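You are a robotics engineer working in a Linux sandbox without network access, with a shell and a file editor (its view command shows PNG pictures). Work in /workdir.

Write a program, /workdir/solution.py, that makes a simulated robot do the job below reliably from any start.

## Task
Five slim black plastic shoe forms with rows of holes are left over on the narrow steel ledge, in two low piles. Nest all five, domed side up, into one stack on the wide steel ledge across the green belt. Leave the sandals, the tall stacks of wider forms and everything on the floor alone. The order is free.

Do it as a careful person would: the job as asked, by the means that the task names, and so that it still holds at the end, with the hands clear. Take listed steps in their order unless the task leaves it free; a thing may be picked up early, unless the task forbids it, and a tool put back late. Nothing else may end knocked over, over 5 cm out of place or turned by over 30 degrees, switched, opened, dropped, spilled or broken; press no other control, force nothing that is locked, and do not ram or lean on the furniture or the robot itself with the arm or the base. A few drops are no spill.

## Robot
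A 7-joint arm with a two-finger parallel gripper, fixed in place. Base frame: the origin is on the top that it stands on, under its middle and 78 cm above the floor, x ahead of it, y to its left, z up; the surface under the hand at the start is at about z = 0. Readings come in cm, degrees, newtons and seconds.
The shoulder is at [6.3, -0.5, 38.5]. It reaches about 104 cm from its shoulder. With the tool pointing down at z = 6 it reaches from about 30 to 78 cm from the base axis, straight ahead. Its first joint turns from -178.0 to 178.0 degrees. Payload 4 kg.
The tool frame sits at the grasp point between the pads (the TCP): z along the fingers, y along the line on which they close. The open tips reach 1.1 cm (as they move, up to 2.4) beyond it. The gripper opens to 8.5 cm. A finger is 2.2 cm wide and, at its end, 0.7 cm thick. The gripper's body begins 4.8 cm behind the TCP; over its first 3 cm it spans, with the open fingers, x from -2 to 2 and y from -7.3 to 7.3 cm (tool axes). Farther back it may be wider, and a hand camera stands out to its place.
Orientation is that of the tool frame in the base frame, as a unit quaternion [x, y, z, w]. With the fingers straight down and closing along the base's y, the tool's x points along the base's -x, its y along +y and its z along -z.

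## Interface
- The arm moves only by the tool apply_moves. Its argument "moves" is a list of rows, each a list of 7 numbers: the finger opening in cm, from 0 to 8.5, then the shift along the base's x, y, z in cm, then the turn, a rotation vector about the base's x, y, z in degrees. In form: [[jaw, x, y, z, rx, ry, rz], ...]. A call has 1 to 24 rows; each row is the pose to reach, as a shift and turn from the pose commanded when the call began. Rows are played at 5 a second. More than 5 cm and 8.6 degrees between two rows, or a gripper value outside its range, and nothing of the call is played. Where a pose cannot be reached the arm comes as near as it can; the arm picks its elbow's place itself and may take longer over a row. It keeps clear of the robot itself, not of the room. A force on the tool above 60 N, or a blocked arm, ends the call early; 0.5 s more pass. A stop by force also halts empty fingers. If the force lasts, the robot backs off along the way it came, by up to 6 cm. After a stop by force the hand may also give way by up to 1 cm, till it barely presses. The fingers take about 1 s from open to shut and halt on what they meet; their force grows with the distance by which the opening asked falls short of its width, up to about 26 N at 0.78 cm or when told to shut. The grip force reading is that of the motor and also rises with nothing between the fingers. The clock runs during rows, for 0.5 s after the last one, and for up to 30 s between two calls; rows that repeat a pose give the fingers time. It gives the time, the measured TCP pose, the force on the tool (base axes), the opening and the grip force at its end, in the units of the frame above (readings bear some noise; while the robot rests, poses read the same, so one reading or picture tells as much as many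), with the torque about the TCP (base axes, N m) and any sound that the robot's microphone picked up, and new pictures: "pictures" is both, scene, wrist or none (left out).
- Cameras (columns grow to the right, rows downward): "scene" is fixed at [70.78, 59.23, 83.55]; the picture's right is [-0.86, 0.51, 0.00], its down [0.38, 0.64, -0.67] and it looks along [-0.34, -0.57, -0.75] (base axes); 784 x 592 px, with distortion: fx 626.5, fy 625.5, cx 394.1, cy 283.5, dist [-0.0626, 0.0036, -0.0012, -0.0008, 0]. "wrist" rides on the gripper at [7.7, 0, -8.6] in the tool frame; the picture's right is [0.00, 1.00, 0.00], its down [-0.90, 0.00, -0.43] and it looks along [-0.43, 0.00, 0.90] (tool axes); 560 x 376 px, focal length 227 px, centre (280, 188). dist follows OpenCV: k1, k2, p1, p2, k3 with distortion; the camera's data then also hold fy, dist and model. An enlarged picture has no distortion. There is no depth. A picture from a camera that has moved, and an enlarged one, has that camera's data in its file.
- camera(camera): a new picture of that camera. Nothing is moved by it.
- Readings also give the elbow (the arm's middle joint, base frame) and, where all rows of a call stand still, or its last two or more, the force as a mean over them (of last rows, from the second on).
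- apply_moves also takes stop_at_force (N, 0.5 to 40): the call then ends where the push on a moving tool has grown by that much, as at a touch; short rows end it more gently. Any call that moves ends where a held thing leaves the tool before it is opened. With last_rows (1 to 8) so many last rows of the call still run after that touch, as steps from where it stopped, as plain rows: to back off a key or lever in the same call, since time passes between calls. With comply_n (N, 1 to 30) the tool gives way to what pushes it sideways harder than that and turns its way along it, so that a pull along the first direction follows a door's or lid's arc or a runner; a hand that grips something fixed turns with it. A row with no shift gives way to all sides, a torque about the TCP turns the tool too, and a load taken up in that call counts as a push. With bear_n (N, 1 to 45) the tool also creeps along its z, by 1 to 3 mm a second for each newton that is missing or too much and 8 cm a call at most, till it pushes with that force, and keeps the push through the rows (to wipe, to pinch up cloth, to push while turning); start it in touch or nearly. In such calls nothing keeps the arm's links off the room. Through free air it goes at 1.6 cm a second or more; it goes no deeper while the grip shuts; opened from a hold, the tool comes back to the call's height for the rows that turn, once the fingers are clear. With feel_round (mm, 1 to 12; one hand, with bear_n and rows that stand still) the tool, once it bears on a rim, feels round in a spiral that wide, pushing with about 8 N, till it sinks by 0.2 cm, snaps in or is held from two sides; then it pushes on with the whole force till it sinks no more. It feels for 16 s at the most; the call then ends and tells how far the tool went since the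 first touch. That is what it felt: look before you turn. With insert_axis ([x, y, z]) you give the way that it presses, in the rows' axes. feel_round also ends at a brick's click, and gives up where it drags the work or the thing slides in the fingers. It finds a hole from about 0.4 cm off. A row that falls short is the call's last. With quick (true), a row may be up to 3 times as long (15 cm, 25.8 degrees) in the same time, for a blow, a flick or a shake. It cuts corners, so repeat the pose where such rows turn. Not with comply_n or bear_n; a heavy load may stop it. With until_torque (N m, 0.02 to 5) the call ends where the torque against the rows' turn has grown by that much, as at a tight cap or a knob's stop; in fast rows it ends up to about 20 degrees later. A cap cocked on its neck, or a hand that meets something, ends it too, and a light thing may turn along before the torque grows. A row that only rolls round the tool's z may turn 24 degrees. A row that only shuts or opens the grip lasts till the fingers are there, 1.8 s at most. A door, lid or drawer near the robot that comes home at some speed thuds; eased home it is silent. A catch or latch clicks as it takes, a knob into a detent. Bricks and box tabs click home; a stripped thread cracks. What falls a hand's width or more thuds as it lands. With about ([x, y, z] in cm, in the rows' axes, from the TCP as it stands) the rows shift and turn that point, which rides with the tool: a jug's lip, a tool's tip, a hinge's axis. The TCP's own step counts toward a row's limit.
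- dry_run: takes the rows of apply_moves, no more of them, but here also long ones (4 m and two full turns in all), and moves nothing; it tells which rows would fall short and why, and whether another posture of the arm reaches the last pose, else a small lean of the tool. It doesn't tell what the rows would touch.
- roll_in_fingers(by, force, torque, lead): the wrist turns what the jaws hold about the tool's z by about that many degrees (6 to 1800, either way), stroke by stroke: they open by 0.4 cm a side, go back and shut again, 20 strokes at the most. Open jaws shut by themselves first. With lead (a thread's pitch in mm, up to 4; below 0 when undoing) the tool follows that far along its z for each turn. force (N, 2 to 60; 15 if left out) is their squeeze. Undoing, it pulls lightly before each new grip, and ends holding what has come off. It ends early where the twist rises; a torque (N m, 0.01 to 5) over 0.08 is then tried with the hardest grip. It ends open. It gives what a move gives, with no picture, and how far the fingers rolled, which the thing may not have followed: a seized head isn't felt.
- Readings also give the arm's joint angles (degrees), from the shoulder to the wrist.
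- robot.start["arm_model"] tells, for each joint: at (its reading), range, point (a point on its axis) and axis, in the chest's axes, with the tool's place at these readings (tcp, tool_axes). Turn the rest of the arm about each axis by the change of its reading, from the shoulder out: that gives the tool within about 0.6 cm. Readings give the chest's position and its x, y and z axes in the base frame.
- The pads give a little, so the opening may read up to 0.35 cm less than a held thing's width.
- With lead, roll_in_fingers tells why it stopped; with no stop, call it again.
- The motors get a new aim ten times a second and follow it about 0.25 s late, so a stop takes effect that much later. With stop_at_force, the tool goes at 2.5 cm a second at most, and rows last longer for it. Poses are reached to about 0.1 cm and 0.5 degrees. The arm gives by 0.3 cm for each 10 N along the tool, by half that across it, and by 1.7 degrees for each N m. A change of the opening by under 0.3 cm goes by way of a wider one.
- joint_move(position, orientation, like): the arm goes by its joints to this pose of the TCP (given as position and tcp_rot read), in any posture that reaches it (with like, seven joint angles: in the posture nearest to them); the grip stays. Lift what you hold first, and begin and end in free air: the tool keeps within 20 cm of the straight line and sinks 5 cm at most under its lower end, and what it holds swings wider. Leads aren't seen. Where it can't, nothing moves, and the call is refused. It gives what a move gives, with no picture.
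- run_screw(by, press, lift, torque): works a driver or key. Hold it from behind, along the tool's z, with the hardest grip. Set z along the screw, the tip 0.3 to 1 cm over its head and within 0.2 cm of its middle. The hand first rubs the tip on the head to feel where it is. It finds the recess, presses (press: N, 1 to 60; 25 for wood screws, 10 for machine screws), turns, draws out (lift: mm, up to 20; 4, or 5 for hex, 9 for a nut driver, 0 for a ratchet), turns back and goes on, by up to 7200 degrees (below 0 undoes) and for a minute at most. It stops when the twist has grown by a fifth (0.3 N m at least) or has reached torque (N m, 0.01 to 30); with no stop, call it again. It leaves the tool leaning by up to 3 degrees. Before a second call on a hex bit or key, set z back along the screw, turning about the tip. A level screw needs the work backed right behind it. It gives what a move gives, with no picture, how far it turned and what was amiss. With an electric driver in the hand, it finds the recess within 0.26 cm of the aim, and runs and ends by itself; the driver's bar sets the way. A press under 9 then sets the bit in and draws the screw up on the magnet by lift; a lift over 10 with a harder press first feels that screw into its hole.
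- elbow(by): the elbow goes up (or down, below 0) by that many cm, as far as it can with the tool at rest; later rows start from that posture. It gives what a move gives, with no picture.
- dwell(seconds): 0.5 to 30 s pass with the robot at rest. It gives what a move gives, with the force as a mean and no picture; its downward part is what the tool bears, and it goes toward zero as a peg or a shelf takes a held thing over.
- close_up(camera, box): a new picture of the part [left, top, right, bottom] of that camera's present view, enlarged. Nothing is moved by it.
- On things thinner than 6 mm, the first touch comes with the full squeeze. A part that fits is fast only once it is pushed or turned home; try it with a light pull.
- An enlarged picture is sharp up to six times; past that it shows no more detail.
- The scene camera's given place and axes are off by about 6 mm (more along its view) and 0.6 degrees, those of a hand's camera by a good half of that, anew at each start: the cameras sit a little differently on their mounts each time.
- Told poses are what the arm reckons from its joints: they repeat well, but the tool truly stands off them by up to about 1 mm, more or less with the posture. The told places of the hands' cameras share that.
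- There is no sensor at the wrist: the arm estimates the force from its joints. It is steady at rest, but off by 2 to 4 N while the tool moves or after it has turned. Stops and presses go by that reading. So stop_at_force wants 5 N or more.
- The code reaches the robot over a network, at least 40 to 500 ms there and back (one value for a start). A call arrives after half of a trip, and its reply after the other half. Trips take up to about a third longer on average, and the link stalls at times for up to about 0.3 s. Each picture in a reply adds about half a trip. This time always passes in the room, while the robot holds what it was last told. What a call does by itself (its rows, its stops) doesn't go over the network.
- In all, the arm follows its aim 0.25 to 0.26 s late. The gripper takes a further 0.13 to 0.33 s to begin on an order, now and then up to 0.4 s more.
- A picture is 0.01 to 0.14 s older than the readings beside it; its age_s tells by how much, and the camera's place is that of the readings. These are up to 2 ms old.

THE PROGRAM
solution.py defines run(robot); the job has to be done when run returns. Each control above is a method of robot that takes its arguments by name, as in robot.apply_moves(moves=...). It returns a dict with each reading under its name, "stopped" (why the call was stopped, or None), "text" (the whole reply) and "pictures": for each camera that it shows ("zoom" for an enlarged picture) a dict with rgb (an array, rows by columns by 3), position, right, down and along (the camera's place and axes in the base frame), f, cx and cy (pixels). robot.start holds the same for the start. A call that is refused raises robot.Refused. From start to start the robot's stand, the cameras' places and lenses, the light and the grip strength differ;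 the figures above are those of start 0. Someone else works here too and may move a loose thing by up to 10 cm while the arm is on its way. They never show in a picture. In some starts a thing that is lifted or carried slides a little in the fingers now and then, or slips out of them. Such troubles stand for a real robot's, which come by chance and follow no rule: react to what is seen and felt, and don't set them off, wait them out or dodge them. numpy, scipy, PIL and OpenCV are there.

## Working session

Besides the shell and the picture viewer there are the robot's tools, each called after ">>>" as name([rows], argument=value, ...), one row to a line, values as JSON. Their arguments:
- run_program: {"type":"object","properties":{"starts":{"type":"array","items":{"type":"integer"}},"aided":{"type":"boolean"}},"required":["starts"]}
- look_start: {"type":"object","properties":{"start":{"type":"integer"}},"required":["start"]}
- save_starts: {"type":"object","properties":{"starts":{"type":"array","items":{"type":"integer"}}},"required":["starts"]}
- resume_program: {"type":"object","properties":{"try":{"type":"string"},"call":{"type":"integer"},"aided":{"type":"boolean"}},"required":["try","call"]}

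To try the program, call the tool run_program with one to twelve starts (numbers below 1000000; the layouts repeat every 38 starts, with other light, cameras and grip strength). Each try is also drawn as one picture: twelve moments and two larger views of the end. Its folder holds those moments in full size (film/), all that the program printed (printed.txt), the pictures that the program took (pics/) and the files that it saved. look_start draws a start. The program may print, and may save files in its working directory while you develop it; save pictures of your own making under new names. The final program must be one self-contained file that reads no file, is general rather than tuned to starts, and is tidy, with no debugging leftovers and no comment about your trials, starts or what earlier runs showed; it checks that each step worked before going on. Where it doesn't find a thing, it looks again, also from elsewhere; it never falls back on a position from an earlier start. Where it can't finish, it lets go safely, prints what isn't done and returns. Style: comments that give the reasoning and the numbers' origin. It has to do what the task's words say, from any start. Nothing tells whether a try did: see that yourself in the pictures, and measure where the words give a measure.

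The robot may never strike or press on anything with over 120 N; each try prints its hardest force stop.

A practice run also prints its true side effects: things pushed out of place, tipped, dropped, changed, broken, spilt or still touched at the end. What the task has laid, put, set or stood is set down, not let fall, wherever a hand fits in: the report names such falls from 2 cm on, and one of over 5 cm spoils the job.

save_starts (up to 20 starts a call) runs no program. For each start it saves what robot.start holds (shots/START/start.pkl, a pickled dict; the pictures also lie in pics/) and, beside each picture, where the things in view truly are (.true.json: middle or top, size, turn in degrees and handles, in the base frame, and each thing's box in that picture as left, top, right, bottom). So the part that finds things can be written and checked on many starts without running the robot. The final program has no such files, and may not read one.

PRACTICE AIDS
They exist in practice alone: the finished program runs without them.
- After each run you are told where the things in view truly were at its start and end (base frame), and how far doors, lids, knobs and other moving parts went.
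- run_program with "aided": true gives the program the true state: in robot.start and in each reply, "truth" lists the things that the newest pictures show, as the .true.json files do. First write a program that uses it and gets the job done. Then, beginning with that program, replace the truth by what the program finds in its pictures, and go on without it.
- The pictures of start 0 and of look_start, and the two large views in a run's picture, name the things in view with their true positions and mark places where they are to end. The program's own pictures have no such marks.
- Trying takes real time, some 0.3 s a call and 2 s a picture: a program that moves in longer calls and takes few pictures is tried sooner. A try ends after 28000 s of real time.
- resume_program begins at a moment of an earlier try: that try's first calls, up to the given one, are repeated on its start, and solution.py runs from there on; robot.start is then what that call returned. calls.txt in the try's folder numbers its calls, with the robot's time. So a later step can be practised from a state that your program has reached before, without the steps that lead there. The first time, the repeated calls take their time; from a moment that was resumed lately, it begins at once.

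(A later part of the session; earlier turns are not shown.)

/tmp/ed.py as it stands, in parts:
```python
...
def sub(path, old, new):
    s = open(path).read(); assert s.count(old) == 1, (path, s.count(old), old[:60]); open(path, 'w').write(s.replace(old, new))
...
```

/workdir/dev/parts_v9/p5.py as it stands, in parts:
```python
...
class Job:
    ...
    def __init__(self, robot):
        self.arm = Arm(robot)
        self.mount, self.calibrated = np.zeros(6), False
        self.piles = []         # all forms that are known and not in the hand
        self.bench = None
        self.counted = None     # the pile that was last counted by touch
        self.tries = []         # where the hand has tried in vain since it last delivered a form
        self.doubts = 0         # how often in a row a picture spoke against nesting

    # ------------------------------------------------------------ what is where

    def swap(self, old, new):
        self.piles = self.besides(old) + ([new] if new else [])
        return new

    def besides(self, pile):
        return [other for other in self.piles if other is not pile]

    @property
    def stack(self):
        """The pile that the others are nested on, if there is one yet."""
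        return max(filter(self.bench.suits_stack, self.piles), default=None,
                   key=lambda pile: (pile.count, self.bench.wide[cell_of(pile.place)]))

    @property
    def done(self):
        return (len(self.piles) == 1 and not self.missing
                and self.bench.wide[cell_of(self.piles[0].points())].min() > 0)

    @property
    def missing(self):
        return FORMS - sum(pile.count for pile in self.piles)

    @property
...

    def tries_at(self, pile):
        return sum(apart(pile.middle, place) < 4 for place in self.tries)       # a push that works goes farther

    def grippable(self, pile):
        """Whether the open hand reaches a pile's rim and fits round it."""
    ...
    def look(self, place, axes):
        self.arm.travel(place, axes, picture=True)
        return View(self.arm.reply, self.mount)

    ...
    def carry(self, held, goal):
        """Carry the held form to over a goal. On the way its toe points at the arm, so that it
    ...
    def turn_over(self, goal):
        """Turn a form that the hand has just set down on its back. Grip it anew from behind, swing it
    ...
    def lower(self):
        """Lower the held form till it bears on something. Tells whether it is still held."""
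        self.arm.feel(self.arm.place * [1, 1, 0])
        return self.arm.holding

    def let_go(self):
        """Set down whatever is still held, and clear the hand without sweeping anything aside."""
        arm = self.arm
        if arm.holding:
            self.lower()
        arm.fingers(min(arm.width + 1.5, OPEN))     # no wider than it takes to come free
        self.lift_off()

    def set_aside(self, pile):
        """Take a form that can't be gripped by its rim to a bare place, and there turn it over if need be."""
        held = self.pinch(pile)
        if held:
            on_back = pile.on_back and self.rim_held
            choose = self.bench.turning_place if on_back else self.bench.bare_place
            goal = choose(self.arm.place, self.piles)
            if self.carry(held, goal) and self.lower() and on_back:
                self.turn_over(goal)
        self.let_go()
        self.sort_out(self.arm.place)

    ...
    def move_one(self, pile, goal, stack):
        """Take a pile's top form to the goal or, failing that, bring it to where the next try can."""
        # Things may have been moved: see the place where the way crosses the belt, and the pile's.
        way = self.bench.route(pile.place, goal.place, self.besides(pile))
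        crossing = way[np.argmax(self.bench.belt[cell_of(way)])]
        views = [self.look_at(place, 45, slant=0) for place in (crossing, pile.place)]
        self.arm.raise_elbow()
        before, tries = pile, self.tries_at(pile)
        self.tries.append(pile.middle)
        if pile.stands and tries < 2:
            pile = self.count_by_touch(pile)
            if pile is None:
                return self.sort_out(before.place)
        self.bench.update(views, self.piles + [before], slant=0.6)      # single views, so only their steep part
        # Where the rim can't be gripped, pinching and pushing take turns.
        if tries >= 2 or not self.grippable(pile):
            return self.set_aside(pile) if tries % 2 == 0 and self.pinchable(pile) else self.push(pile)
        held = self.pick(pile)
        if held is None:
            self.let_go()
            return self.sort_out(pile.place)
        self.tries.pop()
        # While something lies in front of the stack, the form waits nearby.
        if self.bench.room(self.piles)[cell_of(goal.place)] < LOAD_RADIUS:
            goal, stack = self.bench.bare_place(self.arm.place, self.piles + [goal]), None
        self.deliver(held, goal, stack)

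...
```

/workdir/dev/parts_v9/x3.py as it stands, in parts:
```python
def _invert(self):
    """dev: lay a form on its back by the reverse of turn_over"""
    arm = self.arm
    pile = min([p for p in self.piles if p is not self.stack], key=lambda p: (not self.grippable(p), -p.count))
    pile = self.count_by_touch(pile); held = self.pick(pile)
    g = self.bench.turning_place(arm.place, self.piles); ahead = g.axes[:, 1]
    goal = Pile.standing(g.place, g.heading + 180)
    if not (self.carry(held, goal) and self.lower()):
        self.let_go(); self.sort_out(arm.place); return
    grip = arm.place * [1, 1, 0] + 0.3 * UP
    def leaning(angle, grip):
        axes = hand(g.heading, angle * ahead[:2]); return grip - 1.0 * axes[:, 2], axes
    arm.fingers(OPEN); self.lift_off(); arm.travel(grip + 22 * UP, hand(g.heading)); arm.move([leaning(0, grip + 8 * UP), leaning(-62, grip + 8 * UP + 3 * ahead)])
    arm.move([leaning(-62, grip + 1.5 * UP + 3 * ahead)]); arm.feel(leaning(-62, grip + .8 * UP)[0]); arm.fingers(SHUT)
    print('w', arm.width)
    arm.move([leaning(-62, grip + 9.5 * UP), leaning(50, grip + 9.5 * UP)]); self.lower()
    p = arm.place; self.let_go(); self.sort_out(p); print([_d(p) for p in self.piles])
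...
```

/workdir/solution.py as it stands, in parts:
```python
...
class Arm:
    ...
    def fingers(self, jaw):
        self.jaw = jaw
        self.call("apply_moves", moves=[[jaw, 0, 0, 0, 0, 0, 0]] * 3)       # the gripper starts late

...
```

View /workdir/runs/029_start106/film.png

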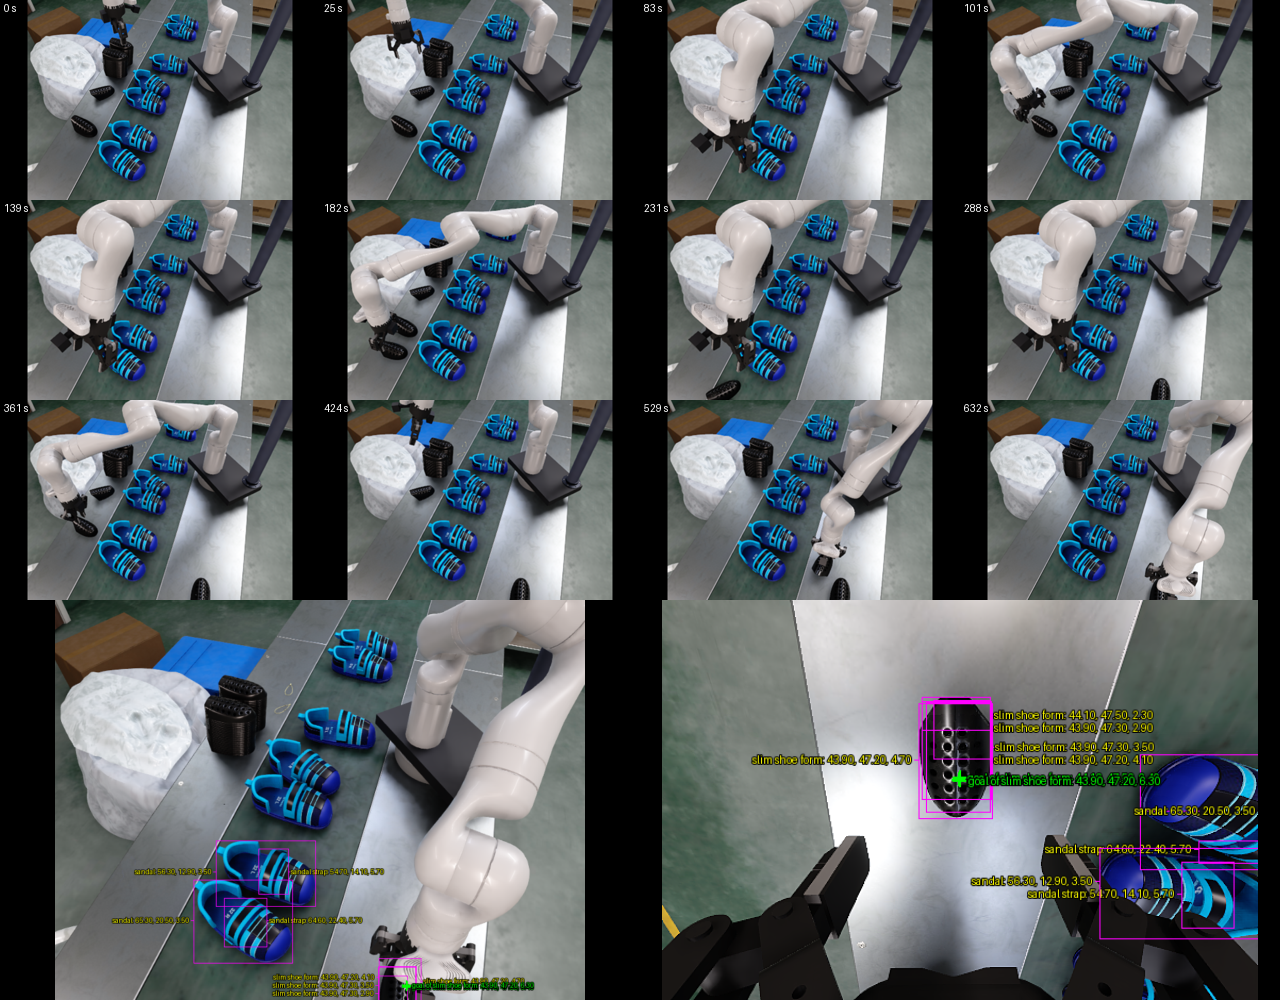

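View /workdir/runs/029_start109/film.png

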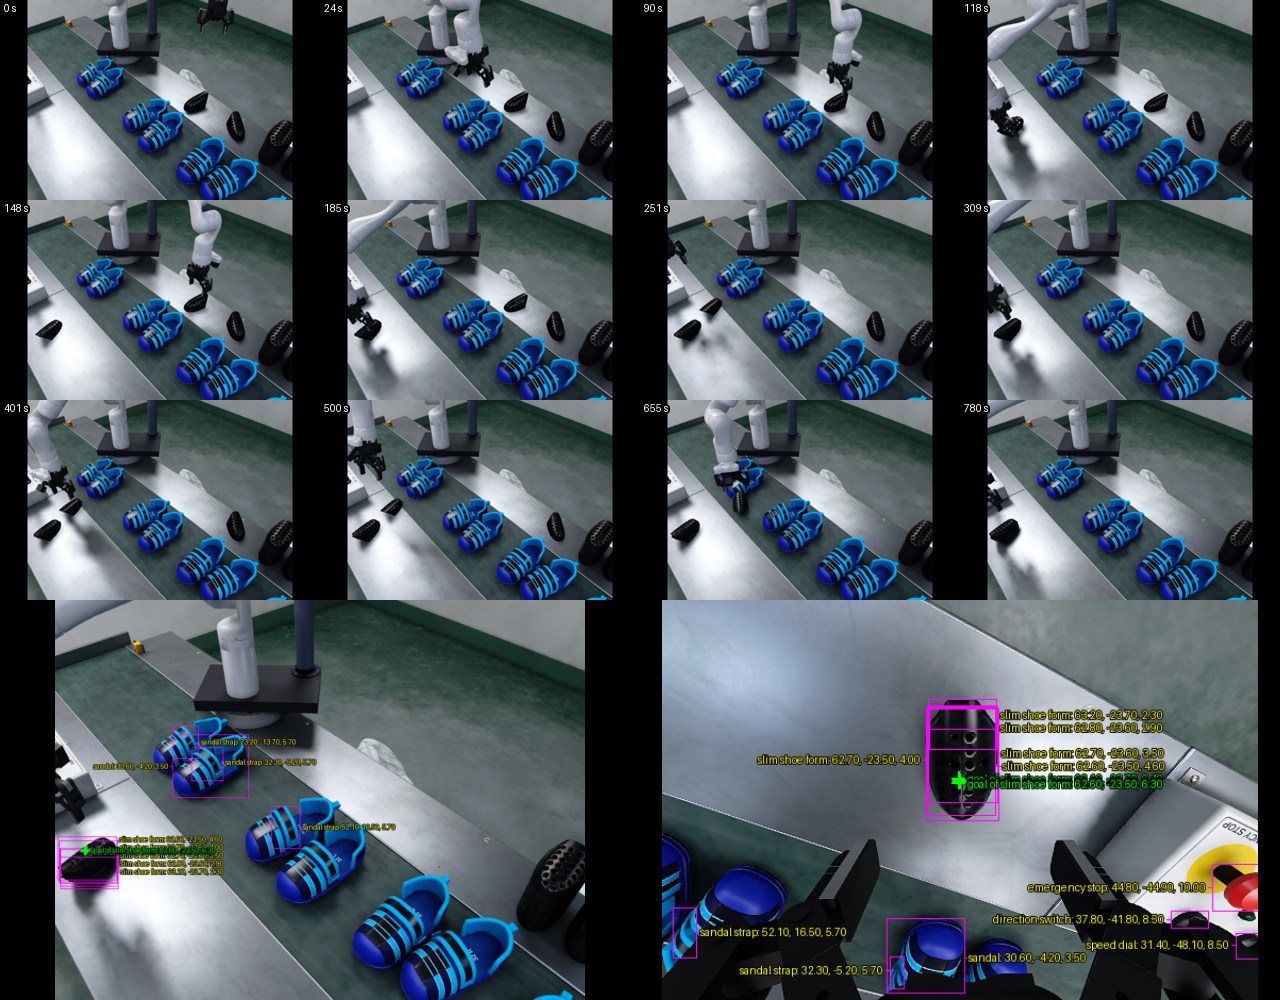

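View /workdir/runs/029_start113/film.png

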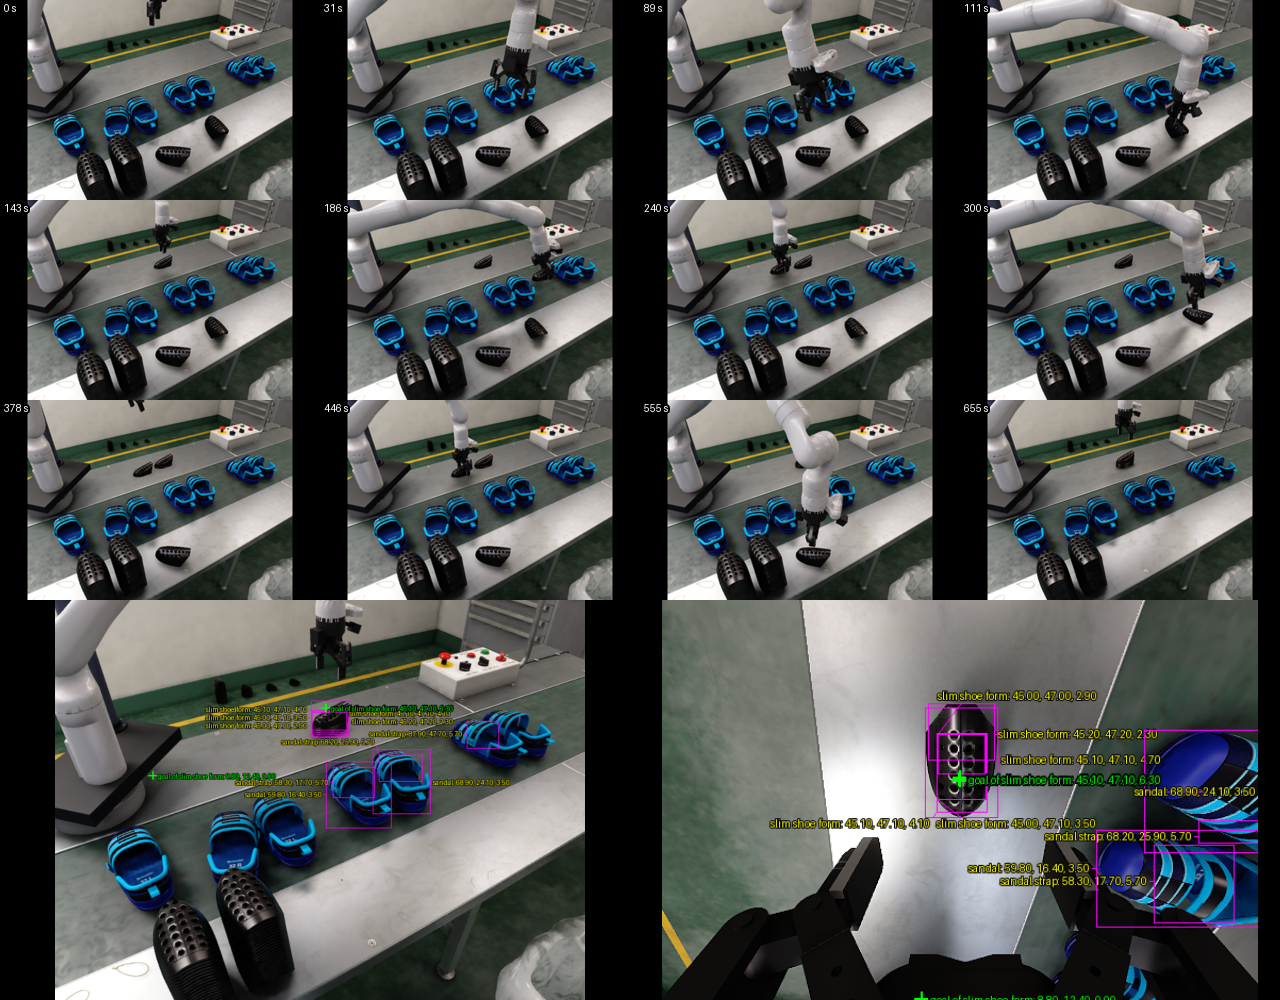

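```bash
cd /workdir; ls runs/029_start109/pics | wc -l; ls runs/029_start109/pics | grep png | tr '\n' ' '; cat runs/029_start109/pics/$(ls runs/029_start109/pics | grep json | sed -n 20p); cat runs/029_start1*/printed.txt
```

```text
196
000_scene.png 000_wrist.png 001_wrist.png 003_wrist.png 004_wrist.png 006_wrist.png 007_wrist.png 011_wrist.png 012_wrist.png 014_wrist.png 017_wrist.png 018_wrist.png 020_wrist.png 023_wrist.png 024_wrist.png 025_wrist.png 033_wrist.png 048_wrist.png 055_wrist.png 056_wrist.png 058_wrist.png 059_wrist.png 067_wrist.png 075_wrist.png 082_wrist.png 089_wrist.png 090_wrist.png 091_wrist.png 092_wrist.png 099_wrist.png 113_wrist.png 115_wrist.png 116_wrist.png 117_wrist.png 119_wrist.png 120_wrist.png 126_wrist.png 134_wrist.png 141_wrist.png 148_wrist.png 149_wrist.png 150_wrist.png 151_wrist.png 152_wrist.png 154_wrist.png 159_wrist.png 166_wrist.png 167_wrist.png 168_wrist.png 170_wrist.png 171_wrist.png 172_wrist.png 178_wrist.png 186_wrist.png 192_wrist.png 199_wrist.png 200_wrist.png 201_wrist.png 204_wrist.png 210_wrist.png 218_wrist.png 224_wrist.png 225_wrist.png 227_wrist.png 228_wrist.png 229_wrist.png 230_wrist.png 236_wrist.png 244_wrist.png 250_wrist.png 256_wrist.png 257_wrist.png 259_wrist.png 260_wrist.png 261_wrist.png 262_wrist.png 264_wrist.png 271_wrist.png 284_wrist.png 285_wrist.png 286_wrist.png 287_wrist.png 288_wrist.png 300_wrist.png 301_wrist.png 302_wrist.png 303_wrist.png 305_wrist.png 306_wrist.png 312_wrist.png 319_wrist.png 326_wrist.png 332_wrist.png 333_wrist.png 334_wrist.png 335_wrist.png 336_wrist.png 343_wrist.png {"position": [52.21, 7.14, 45.58], "right": [0.151, -0.9885, 0.0011], "down": [-0.96, -0.1464, 0.2387], "along": [-0.2358, -0.0371, -0.9711], "f": 227.1, "cx": 280.0, "cy": 188.0, "age_s":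 0.035}Done: all 5 forms are nested on the wide ledge.
Done: all 5 forms are nested on the wide ledge.
Done: all 5 forms are nested on the wide ledge.
Done: all 5 forms are nested on the wide ledge.
Done: all 5 forms are nested on the wide ledge.
Done: all 5 forms are nested on the wide ledge.
Done: all 5 forms are nested on the wide ledge.
Done: all 5 forms are nested on the wide ledge.
```

```bash
cd /workdir; cat > /tmp/e2.py <<'EOF'
import sys; sys.path.insert(0,'/tmp')
from ed import *
P='/workdir/dev/parts/p5.py'
sub(P,'''    def tries_at(self, pile):''','''    @property
    def mishap(self):
        """Why a carried form didn't arrive, as far as the fingers tell."""
        if not self.arm.holding:
            return "A form slipped out of the fingers."
        return "A form was held up or out of line." if self.rim_held else "A form slid in the fingers."

    def tries_at(self, pile):''')
sub(P,'''            if self.carry(held, goal) and self.lower() and on_back:
                self.turn_over(goal)
''','''            if not (self.carry(held, goal) and self.lower()):
                print(self.mishap)
            elif on_back:
                self.turn_over(goal)
''')
sub(P,'''                self.tries = []
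                return
        else:
            self.let_go()
''','''                self.tries = []
                return
            print("The stack needs a second look.")
        else:
            print(self.mishap)
            self.let_go()
''')
sub(P,'''        if tries >= 2 or not self.grippable(pile):
''','''        if tries >= 2 or not self.grippable(pile):
            print("A form can't be gripped as it lies, and is moved aside first.")
''')
sub(P,'''        if held is None:
            self.let_go()
''','''        if held is None:
            print("A grip missed.")
            self.let_go()
''')
EOF
python3 /tmp/e2.py; dev/build.sh final; cp -r dev/parts dev/parts_v10; awk 'length>120' solution.py | wc -l; python3 -B -c "import solution"; diff runs/029_start113/solution.py solution.py; md5sum solution.py
```

```text
1382 /workdir/solution.py
0
924a925,931
>     @property
>     def mishap(self):
>         """Why a carried form didn't arrive, as far as the fingers tell."""
>         if not self.arm.holding:
>             return "A form slipped out of the fingers."
>         return "A form was held up or out of line." if self.rim_held else "A form slid in the fingers."
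> 
1270c1277,1279
<             if self.carry(held, goal) and self.lower() and on_back:
---
>             if not (self.carry(held, goal) and self.lower()):
>                 print(self.mishap)
>             elif on_back:
1285a1295
>             print("The stack needs a second look.")
1286a1297
>             print(self.mishap)
1305a1317
>             print("A form can't be gripped as it lies, and is moved aside first.")
1308a1321
>             print("A grip missed.")
7788c45f505da8b565c657abe4c78ecf  solution.py
```

>>> run_program(starts=[114,115,116,117,118,119,120,121])

```text
start 114: the program ran to its end; ended at 390 s after 156 calls; force stops 0; side effects: none; picture: runs/030_start114/film.png
truly, at the start (base frame, cm): slim shoe form middle [74.1, -1.7, 3.6], turned 33.0 degrees; wide steel ledge top [5.3, 8.8, 0.0], turned 45.0 degrees; slim shoe form middle [74.1, -1.7, 2.9], turned 33.0 degrees; slim shoe form middle [74.0, -1.7, 2.3], turned 33.0 degrees; slim shoe form middle [60.1, -18.5, 3.0], turned 92.0 degrees; slim shoe form middle [60.0, -18.5, 2.3], turned 92.0 degrees; sandal strap middle [54.7, 14.1, 5.7], turned to -0.0 degrees (shut 0.0, open 125.0); sandal strap middle [64.6, 22.4, 5.7], turned to -0.0 degrees (shut 0.0, open 125.0); sandal middle [56.3, 12.9, 3.5], turned 43.0 degrees; sandal middle [65.3, 20.5, 3.5], turned 28.0 degrees; sandal strap middle [42.0, -1.4, 5.7], turned to -0.0 degrees (shut 0.0, open 125.0); sandal middle [43.5, -2.6, 3.5], turned 43.0 degrees; sandal strap middle [35.3, -9.6, 5.7], turned to -0.0 degrees (shut 0.0, open 125.0); sandal middle [36.0, -11.5, 3.5], turned 26.0 degrees
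truly, at the end (base frame, cm): slim shoe form middle [43.6, 47.1, 2.3], turned 141.0 degrees; wide steel ledge top [5.3, 8.8, 0.0], turned 45.0 degrees; slim shoe form middle [43.5, 47.1, 2.9], turned 141.0 degrees; slim shoe form middle [43.6, 47.1, 3.5], turned 141.0 degrees; slim shoe form middle [43.6, 47.1, 4.1], turned 141.0 degrees; slim shoe form middle [43.6, 47.2, 4.7], turned 141.0 degrees; sandal strap middle [64.6, 22.4, 5.7], turned to -0.0 degrees (shut 0.0, open 125.0); sandal strap middle [54.7, 14.1, 5.7], turned to -0.0 degrees (shut 0.0, open 125.0); sandal middle [65.3, 20.5, 3.5], turned 28.0 degrees; sandal middle [56.3, 12.9, 3.5], turned 43.0 degrees; sandal strap middle [84.4, 44.1, 5.7], turned to -0.0 degrees (shut 0.0, open 125.0)
truly, parts that move: sandal strap turns from 0 (shut) to 125 (open) degrees: -0 at the start, -0 to -0 on the way, -0 at the end; sandal strap turns from 0 (shut) to 125 (open) degrees: -0 at the start, -0 to -0 on the way, -0 at the end; sandal strap turns from 0 (shut) to 125 (open) degrees: -0 at the start, -0 to -0 on the way, -0 at the end; sandal strap turns from 0 (shut) to 125 (open) degrees: -0 at the start, -0 to -0 on the way, -0 at the end; sandal strap turns from 0 (shut) to 125 (open) degrees: -0 at the start, -0 to -0 on the way, -0 at the end; sandal strap turns from 0 (shut) to 125 (open) degrees: -0 at the start, -0 to -0 on the way, -0 at the end; sandal strap turns from 0 (shut) to 125 (open) degrees: -0 at the start, -0 to -0 on the way, -0 at the end
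Done: all 5 forms are nested on the wide ledge.

start 115: the program ran to its end; ended at 4249 s after 741 calls; force stops 0; side effects: form d top tipped; form d top on the floor; form d top was dropped, not set down; picture: runs/030_start115/film.png
truly, at the start (base frame, cm): slim shoe form middle [42.6, 40.6, 3.6], turned -147.0 degrees; wide steel ledge top [111.4, 30.1, 0.0], turned -135.0 degrees; slim shoe form middle [42.6, 40.6, 2.9], turned -147.0 degrees; slim shoe form middle [42.6, 40.5, 2.3], turned -147.0 degrees; slim shoe form middle [56.6, 57.3, 3.0], turned -88.0 degrees; slim shoe form middle [56.6, 57.3, 2.3], turned -88.0 degrees
truly, at the end (base frame, cm): slim shoe form middle [60.8, -23.7, 2.3], turned 60.0 degrees; wide steel ledge top [111.4, 30.1, 0.0], turned -135.0 degrees; slim shoe form middle [31.6, 24.9, 2.3], turned 140.0 degrees; slim shoe form middle [39.0, 39.9, 2.3], turned 141.0 degrees; slim shoe form middle [52.3, 52.3, 2.3], turned 120.0 degrees; wide shoe form middle [69.6, 67.7, 14.0], turned -134.0 degrees; wide shoe form middle [69.5, 67.7, 13.4], turned -134.0 degrees; wide shoe form middle [69.5, 67.8, 12.8], turned -134.0 degrees; wide shoe form middle [69.4, 67.8, 12.2], turned -134.0 degrees; wide shoe form middle [69.4, 67.9, 11.6], turned -134.0 degrees; wide shoe form middle [69.3, 67.9, 11.0], turned -134.0 degrees; wide shoe form middle [69.2, 68.0, 10.5], turned -134.0 degrees; wide shoe form middle [69.2, 68.1, 9.9], turned -134.0 degrees; wide shoe form middle [69.1, 68.2, 9.3], turned -134.0 degrees; wide shoe form middle [69.0, 68.2, 8.7], turned -134.0 degrees; wide shoe form middle [68.9, 68.3, 8.1], turned -134.0 degrees
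truly, parts that move: sandal strap turns from 0 (shut) to 125 (open) degrees: -0 at the start, -0 to -0 on the way, -0 at the end; emergency stop slides from 0 (shut) to 8 (open) mm: 0 at the start, 0 to 0 on the way, 0 at the end; direction switch turns from 0 (shut) to 90 (open) degrees: 0 at the start, 0 to 0 on the way, 0 at the end; speed dial turns from 0 (shut) to 100 (open) degrees: 50 at the start, 50 to 50 on the way, 50 at the end; stop button slides from 0 (shut) to 5 (open) mm: -0 at the start, -0 to -0 on the way, -0 at the end; main switch turns from 0 (shut) to 90 (open) degrees: 90 at the start, 90 to 90 on the way, 90 at the end; sandal strap turns from 0 (shut) to 125 (open) degrees: -0 at the start, -0 to -0 on the way, -0 at the end; sandal strap turns from 0 (shut) to 125 (open) degrees: -0 at the start, -0 to -0 on the way, -0 at the end
A form can't be gripped as it lies, and is moved aside first.
A form can't be gripped as it lies, and is moved aside first.
A form slipped out of the fingers.
The stack needs a second look.
A form can't be gripped as it lies, and is moved aside first.
A form can't be gripped as it lies, and is moved aside first.
A form can't be gripped as it lies, and is moved aside first.
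A form slipped out of the fingers.
A form can't be gripped as it lies, and is moved aside first.
A form slipped out of the fingers.
A form can't be gripped as it lies, and is moved aside first.
A form can't be gripped as it lies, and is moved aside first.
A form can't be gripped as it lies, and is moved aside first.
A form can't be gripped as it lies, and is moved aside first.
A form can't be gripped as it lies, and is moved aside first.
A form can't be gripped as it lies, and is moved aside first.
A form can't be gripped as it lies, and is moved aside first.
A form can't be gripped as it lies, and is moved aside first.
A form can't be gripped as it lies, and is moved aside first.
A form can't be gripped as it lies, and is moved aside first.
A form can't be gripped as it lies, and is moved aside first.
A form can't be gripped as it lies, and is moved aside first.
A form can't be gripped as it lies, and is moved aside first.
A form can't be gripped as it lies, and is moved aside first.
A form can't be gripped as it lies, and is moved aside first.
A form can't be gripped as it lies, and is moved aside first.
A form can't be gripped as it lies, and is moved aside first.
A form slipped out of the fingers.
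A form can't be gripped as it lies, and is moved aside first.
Not done: 1 of 5 forms are nested on the wide ledge, 1 can't be found, and others are left at: [[32.0, 25.0], [39.0, 40.0], [52.0, 52.0]].

start 116: the program ran to its end; ended at 842 s after 244 calls; force stops 0; side effects: form d tipped; picture: runs/030_start116/film.png
truly, at the start (base frame, cm): slim shoe form middle [77.6, 1.8, 3.6], turned 33.0 degrees; slim shoe form middle [77.6, 1.9, 2.9], turned 33.0 degrees; slim shoe form middle [77.6, 1.9, 2.3], turned 33.0 degrees; slim shoe form middle [63.6, -14.9, 3.0], turned 92.0 degrees; slim shoe form middle [63.6, -14.9, 2.3], turned 92.0 degrees; wide shoe form middle [50.6, -25.2, 14.0], turned 46.0 degrees; wide shoe form middle [50.7, -25.3, 13.4], turned 46.0 degrees; wide shoe form middle [50.7, -25.4, 12.8], turned 46.0 degrees; wide shoe form middle [50.8, -25.4, 12.2], turned 46.0 degrees; wide shoe form middle [50.8, -25.5, 11.6], turned 46.0 degrees; wide shoe form middle [50.9, -25.5, 11.0], turned 46.0 degrees; wide shoe form middle [51.0, -25.6, 10.5], turned 46.0 degrees; wide shoe form middle [51.0, -25.7, 9.9], turned 46.0 degrees; wide shoe form middle [44.3, -32.9, 13.4], turned 45.0 degrees; wide shoe form middle [51.1, -25.7, 9.3], turned 46.0 degrees; wide shoe form middle [44.4, -33.0, 12.8], turned 45.0 degrees
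truly, at the end (base frame, cm): slim shoe form middle [44.4, 46.2, 2.3], turned 146.0 degrees; wide steel ledge top [8.8, 12.4, 0.0], turned 45.0 degrees; slim shoe form middle [44.3, 46.1, 2.9], turned 146.0 degrees; slim shoe form middle [44.3, 46.1, 3.5], turned 146.0 degrees; slim shoe form middle [44.1, 45.8, 4.1], turned 146.0 degrees; slim shoe form middle [66.1, -6.4, 4.3], turned 109.0 degrees; sandal strap middle [58.3, 17.7, 5.7], turned to -0.0 degrees (shut 0.0, open 125.0); sandal strap middle [68.2, 25.9, 5.7], turned to -0.0 degrees (shut 0.0, open 125.0); sandal middle [59.8, 16.4, 3.5], turned 43.0 degrees; sandal middle [68.9, 24.1, 3.5], turned 28.0 degrees; sandal strap middle [45.5, 2.1, 5.7], turned to -0.0 degrees (shut 0.0, open 125.0); sandal middle [47.1, 0.9, 3.5], turned 43.0 degrees
truly, parts that move: sandal strap turns from 0 (shut) to 125 (open) degrees: -0 at the start, -0 to -0 on the way, -0 at the end; sandal strap turns from 0 (shut) to 125 (open) degrees: -0 at the start, -0 to -0 on the way, -0 at the end; sandal strap turns from 0 (shut) to 125 (open) degrees: -0 at the start, -0 to -0 on the way, -0 at the end; sandal strap turns from 0 (shut) to 125 (open) degrees: -0 at the start, -0 to -0 on the way, -0 at the end; sandal strap turns from 0 (shut) to 125 (open) degrees: -0 at the start, -0 to -0 on the way, -0 at the end; sandal strap turns from 0 (shut) to 125 (open) degrees: -0 at the start, -0 to -0 on the way, -0 at the end; sandal strap turns from 0 (shut) to 125 (open) degrees: -0 at the start, -0 to -0 on the way, -0 at the end
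A form slipped out of the fingers.
A form slipped out of the fingers.
A form slipped out of the fingers.
Not done: 4 of 5 forms are nested on the wide ledge, 1 can't be found, and others are left at: none.

start 117: the program ran to its end; ended at 548 s after 199 calls; force stops 0; side effects: none; picture: runs/030_start117/film.png
truly, at the start (base frame, cm): slim shoe form middle [74.1, -1.7, 3.6], turned 33.0 degrees; slim shoe form middle [74.1, -1.7, 2.9], turned 33.0 degrees; slim shoe form middle [74.0, -1.7, 2.3], turned 33.0 degrees; slim shoe form middle [60.1, -18.5, 3.0], turned 92.0 degrees; slim shoe form middle [60.0, -18.5, 2.3], turned 92.0 degrees; sandal strap middle [54.7, 14.1, 5.7], turned to -0.0 degrees (shut 0.0, open 125.0); sandal strap middle [64.6, 22.4, 5.7], turned to -0.0 degrees (shut 0.0, open 125.0); sandal middle [56.3, 12.9, 3.5], turned 43.0 degrees; sandal middle [65.3, 20.5, 3.5], turned 28.0 degrees; sandal strap middle [42.0, -1.4, 5.7], turned to -0.0 degrees (shut 0.0, open 125.0); sandal middle [43.5, -2.6, 3.5], turned 43.0 degrees; sandal strap middle [35.3, -9.6, 5.7], turned to -0.0 degrees (shut 0.0, open 125.0); sandal middle [36.0, -11.5, 3.5], turned 26.0 degrees
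truly, at the end (base frame, cm): slim shoe form middle [44.3, 47.5, 2.3], turned 141.0 degrees; slim shoe form middle [44.1, 47.2, 2.9], turned 141.0 degrees; slim shoe form middle [44.0, 47.2, 3.5], turned 141.0 degrees; slim shoe form middle [44.1, 47.2, 4.1], turned 141.0 degrees; slim shoe form middle [44.0, 47.1, 4.6], turned 141.0 degrees; sandal strap middle [64.6, 22.4, 5.7], turned to -0.0 degrees (shut 0.0, open 125.0); sandal strap middle [54.7, 14.1, 5.7], turned to -0.0 degrees (shut 0.0, open 125.0); sandal middle [65.3, 20.5, 3.5], turned 28.0 degrees; sandal middle [56.3, 12.9, 3.5], turned 43.0 degrees; sandal strap middle [84.4, 44.1, 5.7], turned to -0.0 degrees (shut 0.0, open 125.0); sandal middle [86.1, 43.1, 3.5], turned 49.0 degrees
truly, parts that move: sandal strap turns from 0 (shut) to 125 (open) degrees: -0 at the start, -0 to -0 on the way, -0 at the end; sandal strap turns from 0 (shut) to 125 (open) degrees: -0 at the start, -0 to -0 on the way, -0 at the end; sandal strap turns from 0 (shut) to 125 (open) degrees: -0 at the start, -0 to -0 on the way, -0 at the end; sandal strap turns from 0 (shut) to 125 (open) degrees: -0 at the start, -0 to -0 on the way, -0 at the end; sandal strap turns from 0 (shut) to 125 (open) degrees: -0 at the start, -0 to -0 on the way, -0 at the end; sandal strap turns from 0 (shut) to 125 (open) degrees: -0 at the start, -0 to -0 on the way, -0 at the end; sandal strap turns from 0 (shut) to 125 (open) degrees: -0 at the start, -0 to -0 on the way, -0 at the end; direction switch turns from 0 (shut) to 90 (open) degrees: 0 at the start, 0 to 0 on the way, 0 at the end
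A form slid in the fingers.
A form slipped out of the fingers.
Done: all 5 forms are nested on the wide ledge.

start 118: the program ran to its end; ended at 390 s after 158 calls; force stops 0; side effects: none; picture: runs/030_start118/film.png
truly, at the start (base frame, cm): slim shoe form middle [42.6, 40.6, 3.6], turned -147.0 degrees; wide steel ledge top [111.4, 30.1, 0.0], turned -135.0 degrees; slim shoe form middle [42.6, 40.6, 2.9], turned -147.0 degrees; slim shoe form middle [42.6, 40.5, 2.3], turned -147.0 degrees; slim shoe form middle [56.6, 57.3, 3.0], turned -88.0 degrees; slim shoe form middle [56.6, 57.3, 2.3], turned -88.0 degrees; sandal strap middle [52.1, 16.5, 5.7], turned to -0.0 degrees (shut 0.0, open 125.0); sandal middle [51.3, 18.4, 3.5], turned -152.0 degrees; sandal strap middle [32.3, -5.2, 5.7], turned to -0.0 degrees (shut 0.0, open 125.0); sandal strap middle [62.0, 24.8, 5.7], turned to -0.0 degrees (shut 0.0, open 125.0); sandal middle [30.6, -4.2, 3.5], turned -131.0 degrees; sandal middle [60.4, 26.0, 3.5], turned -137.0 degrees; sandal strap middle [23.1, -13.7, 5.7], turned to -0.0 degrees (shut 0.0, open 125.0); sandal middle [22.0, -12.1, 3.5], turned -138.0 degrees
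truly, at the end (base frame, cm): slim shoe form middle [65.9, -10.9, 2.3], turned 82.0 degrees; wide steel ledge top [111.4, 30.1, 0.0], turned -135.0 degrees; slim shoe form middle [65.9, -10.8, 2.9], turned 82.0 degrees; slim shoe form middle [65.8, -10.8, 3.5], turned 82.0 degrees; slim shoe form middle [65.8, -10.8, 4.1], turned 82.0 degrees; slim shoe form middle [65.8, -10.8, 4.7], turned 82.0 degrees; sandal strap middle [52.1, 16.5, 5.7], turned to -0.0 degrees (shut 0.0, open 125.0); sandal middle [51.3, 18.4, 3.5], turned -152.0 degrees; sandal strap middle [32.3, -5.2, 5.7], turned to -0.0 degrees (shut 0.0, open 125.0); sandal strap middle [62.0, 24.8, 5.7], turned to -0.0 degrees (shut 0.0, open 125.0); sandal middle [30.6, -4.2, 3.5], turned -131.0 degrees; sandal middle [60.4, 26.0, 3.5], turned -137.0 degrees; direction switch middle [37.8, -41.8, 8.5], turned to 0.0 degrees (shut 0.0, open 90.0); sandal strap middle [23.1, -13.7, 5.7], turned to -0.0 degrees (shut 0.0, open 125.0)
truly, parts that move: sandal strap turns from 0 (shut) to 125 (open) degrees: -0 at the start, -0 to -0 on the way, -0 at the end; sandal strap turns from 0 (shut) to 125 (open) degrees: -0 at the start, -0 to -0 on the way, -0 at the end; sandal strap turns from 0 (shut) to 125 (open) degrees: -0 at the start, -0 to -0 on the way, -0 at the end; sandal strap turns from 0 (shut) to 125 (open) degrees: -0 at the start, -0 to -0 on the way, -0 at the end; sandal strap turns from 0 (shut) to 125 (open) degrees: -0 at the start, -0 to -0 on the way, -0 at the end; emergency stop slides from 0 (shut) to 8 (open) mm: 0 at the start, 0 to 0 on the way, 0 at the end; direction switch turns from 0 (shut) to 90 (open) degrees: 0 at the start, 0 to 0 on the way, 0 at the end; speed dial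 turns from 0 (shut) to 100 (open) degrees: 50 at the start, 50 to 50 on the way, 50 at the end
Done: all 5 forms are nested on the wide ledge.

start 119: the program ran to its end; ended at 1092 s after 375 calls; force stops 0; side effects: none; picture: runs/030_start119/film.png
truly, at the start (base frame, cm): slim shoe form middle [77.6, 1.8, 3.6], turned 33.0 degrees; wide steel ledge top [8.8, 12.4, 0.0], turned 45.0 degrees; slim shoe form middle [77.6, 1.9, 2.9], turned 33.0 degrees; slim shoe form middle [77.6, 1.9, 2.3], turned 33.0 degrees; slim shoe form middle [63.6, -14.9, 3.0], turned 92.0 degrees; slim shoe form middle [63.6, -14.9, 2.3], turned 92.0 degrees; sandal strap middle [58.3, 17.7, 5.7], turned to -0.0 degrees (shut 0.0, open 125.0); sandal strap middle [68.2, 25.9, 5.7], turned to -0.0 degrees (shut 0.0, open 125.0); sandal middle [59.8, 16.4, 3.5], turned 43.0 degrees; sandal middle [68.9, 24.1, 3.5], turned 28.0 degrees; sandal strap middle [45.5, 2.1, 5.7], turned to -0.0 degrees (shut 0.0, open 125.0); sandal middle [47.1, 0.9, 3.5], turned 43.0 degrees; sandal strap middle [38.9, -6.1, 5.7], turned to -0.0 degrees (shut 0.0, open 125.0)
truly, at the end (base frame, cm): slim shoe form middle [44.5, 48.0, 2.3], turned 142.0 degrees; wide steel ledge top [8.8, 12.4, 0.0], turned 45.0 degrees; slim shoe form middle [44.3, 47.7, 2.9], turned 142.0 degrees; slim shoe form middle [44.3, 47.7, 3.5], turned 142.0 degrees; slim shoe form middle [44.3, 47.7, 4.1], turned 142.0 degrees; slim shoe form middle [44.1, 47.4, 4.6], turned 142.0 degrees
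truly, parts that move: sandal strap turns from 0 (shut) to 125 (open) degrees: -0 at the start, -0 to -0 on the way, -0 at the end; sandal strap turns from 0 (shut) to 125 (open) degrees: -0 at the start, -0 to -0 on the way, -0 at the end; sandal strap turns from 0 (shut) to 125 (open) degrees: -0 at the start, -0 to -0 on the way, -0 at the end; sandal strap turns from 0 (shut) to 125 (open) degrees: -0 at the start, -0 to -0 on the way, -0 at the end; sandal strap turns from 0 (shut) to 125 (open) degrees: -0 at the start, -0 to -0 on the way, -0 at the end; sandal strap turns from 0 (shut) to 125 (open) degrees: -0 at the start, -0 to -0 on the way, -0 at the end; sandal strap turns from 0 (shut) to 125 (open) degrees: -0 at the start, -0 to -0 on the way, -0 at the end
A form slipped out of the fingers.
A form slid in the fingers.
The stack needs a second look.
A form slipped out of the fingers.
A form can't be gripped as it lies, and is moved aside first.
A form can't be gripped as it lies, and is moved aside first.
A form can't be gripped as it lies, and is moved aside first.
A form can't be gripped as it lies, and is moved aside first.
A form slipped out of the fingers.
A form slipped out of the fingers.
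The stack needs a second look.
A form was held up or out of line.
The stack needs a second look.
Done: all 5 forms are nested on the wide ledge.

start 120: the program ran to its end; ended at 384 s after 156 calls; force stops 0; side effects: none; picture: runs/030_start120/film.png
truly, at the start (base frame, cm): slim shoe form middle [74.1, -1.7, 3.6], turned 33.0 degrees; wide steel ledge top [5.3, 8.8, 0.0], turned 45.0 degrees; slim shoe form middle [74.1, -1.7, 2.9], turned 33.0 degrees; slim shoe form middle [74.0, -1.7, 2.3], turned 33.0 degrees; slim shoe form middle [60.1, -18.5, 3.0], turned 92.0 degrees; slim shoe form middle [60.0, -18.5, 2.3], turned 92.0 degrees; sandal strap middle [54.7, 14.1, 5.7], turned to -0.0 degrees (shut 0.0, open 125.0); sandal strap middle [64.6, 22.4, 5.7], turned to -0.0 degrees (shut 0.0, open 125.0); sandal middle [56.3, 12.9, 3.5], turned 43.0 degrees; sandal strap middle [42.0, -1.4, 5.7], turned to -0.0 degrees (shut 0.0, open 125.0); sandal middle [65.3, 20.5, 3.5], turned 28.0 degrees; sandal middle [43.5, -2.6, 3.5], turned 43.0 degrees; sandal strap middle [35.3, -9.6, 5.7], turned to -0.0 degrees (shut 0.0, open 125.0); sandal middle [36.0, -11.5, 3.5], turned 26.0 degrees; wide shoe form middle [47.1, -28.8, 14.0], turned 46.0 degrees; wide shoe form middle [47.1, -28.8, 13.4], turned 46.0 degrees
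truly, at the end (base frame, cm): slim shoe form middle [43.7, 47.2, 2.3], turned 142.0 degrees; wide steel ledge top [5.3, 8.8, 0.0], turned 45.0 degrees; slim shoe form middle [43.7, 47.1, 2.9], turned 142.0 degrees; slim shoe form middle [43.7, 47.1, 3.5], turned 142.0 degrees; slim shoe form middle [43.7, 47.2, 4.1], turned 142.0 degrees; slim shoe form middle [43.7, 47.2, 4.7], turned 142.0 degrees; sandal strap middle [64.6, 22.4, 5.7], turned to -0.0 degrees (shut 0.0, open 125.0); sandal strap middle [54.7, 14.1, 5.7], turned to -0.0 degrees (shut 0.0, open 125.0); sandal middle [65.3, 20.5, 3.5], turned 28.0 degrees; sandal middle [56.3, 12.9, 3.5], turned 43.0 degrees; sandal strap middle [84.4, 44.1, 5.7], turned to -0.0 degrees (shut 0.0, open 125.0)
truly, parts that move: sandal strap turns from 0 (shut) to 125 (open) degrees: -0 at the start, -0 to -0 on the way, -0 at the end; sandal strap turns from 0 (shut) to 125 (open) degrees: -0 at the start, -0 to -0 on the way, -0 at the end; sandal strap turns from 0 (shut) to 125 (open) degrees: -0 at the start, -0 to -0 on the way, -0 at the end; sandal strap turns from 0 (shut) to 125 (open) degrees: -0 at the start, -0 to -0 on the way, -0 at the end; sandal strap turns from 0 (shut) to 125 (open) degrees: -0 at the start, -0 to -0 on the way, -0 at the end; sandal strap turns from 0 (shut) to 125 (open) degrees: -0 at the start, -0 to -0 on the way, -0 at the end; sandal strap turns from 0 (shut) to 125 (open) degrees: -0 at the start, -0 to -0 on the way, -0 at the end
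Done: all 5 forms are nested on the wide ledge.

start 121: the program ran to its end; ended at 494 s after 168 calls; force stops 0; side effects: none; picture: runs/030_start121/film.png
truly, at the start (base frame, cm): slim shoe form middle [42.6, 40.6, 3.6], turned -147.0 degrees; slim shoe form middle [42.6, 40.6, 2.9], turned -147.0 degrees; slim shoe form middle [42.6, 40.5, 2.3], turned -147.0 degrees; slim shoe form middle [56.6, 57.4, 3.0], turned -88.0 degrees; slim shoe form middle [56.6, 57.4, 2.3], turned -88.0 degrees; sandal strap middle [32.3, -5.2, 5.7], turned to -0.0 degrees (shut 0.0, open 125.0); sandal strap middle [52.1, 16.5, 5.7], turned to -0.0 degrees (shut 0.0, open 125.0); sandal middle [30.6, -4.2, 3.5], turned -131.0 degrees; sandal middle [51.3, 18.4, 3.5], turned -152.0 degrees; sandal strap middle [23.2, -13.7, 5.7], turned to -0.0 degrees (shut 0.0, open 125.0); sandal strap middle [61.9, 24.8, 5.7], turned to -0.0 degrees (shut 0.0, open 125.0); sandal middle [22.0, -12.1, 3.5], turned -138.0 degrees; sandal middle [60.4, 26.0, 3.5], turned -137.0 degrees
truly, at the end (base frame, cm): slim shoe form middle [66.2, -10.2, 2.3], turned 81.0 degrees; slim shoe form middle [66.1, -10.2, 2.9], turned 81.0 degrees; slim shoe form middle [66.0, -10.2, 3.5], turned 81.0 degrees; slim shoe form middle [65.9, -10.2, 4.1], turned 81.0 degrees; slim shoe form middle [65.8, -10.2, 4.7], turned 81.0 degrees; sandal strap middle [52.1, 16.5, 5.7], turned to -0.0 degrees (shut 0.0, open 125.0); sandal middle [51.3, 18.4, 3.5], turned -152.0 degrees; sandal strap middle [32.3, -5.2, 5.7], turned to -0.0 degrees (shut 0.0, open 125.0); sandal strap middle [61.9, 24.8, 5.7], turned to -0.0 degrees (shut 0.0, open 125.0); sandal middle [30.6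, -4.2, 3.5], turned -131.0 degrees; sandal middle [60.4, 26.0, 3.5], turned -137.0 degrees; direction switch middle [37.8, -41.8, 8.5], turned to 0.0 degrees (shut 0.0, open 90.0); sandal strap middle [23.2, -13.7, 5.7], turned to -0.0 degrees (shut 0.0, open 125.0)
truly, parts that move: sandal strap turns from 0 (shut) to 125 (open) degrees: -0 at the start, -0 to -0 on the way, -0 at the end; sandal strap turns from 0 (shut) to 125 (open) degrees: -0 at the start, -0 to -0 on the way, -0 at the end; sandal strap turns from 0 (shut) to 125 (open) degrees: -0 at the start, -0 to -0 on the way, -0 at the end; sandal strap turns from 0 (shut) to 125 (open) degrees: -0 at the start, -0 to -0 on the way, -0 at the end; sandal strap turns from 0 (shut) to 125 (open) degrees: -0 at the start, -0 to -0 on the way, -0 at the end; emergency stop slides from 0 (shut) to 8 (open) mm: 0 at the start, 0 to 0 on the way, 0 at the end; direction switch turns from 0 (shut) to 90 (open) degrees: 0 at the start, 0 to 0 on the way, 0 at the end; speed dial turns from 0 (shut) to 100 (open) degrees: 50 at the start, 50 to 50 on the way, 50 at the end
The stack needs a second look.
Done: all 5 forms are nested on the wide ledge.
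```

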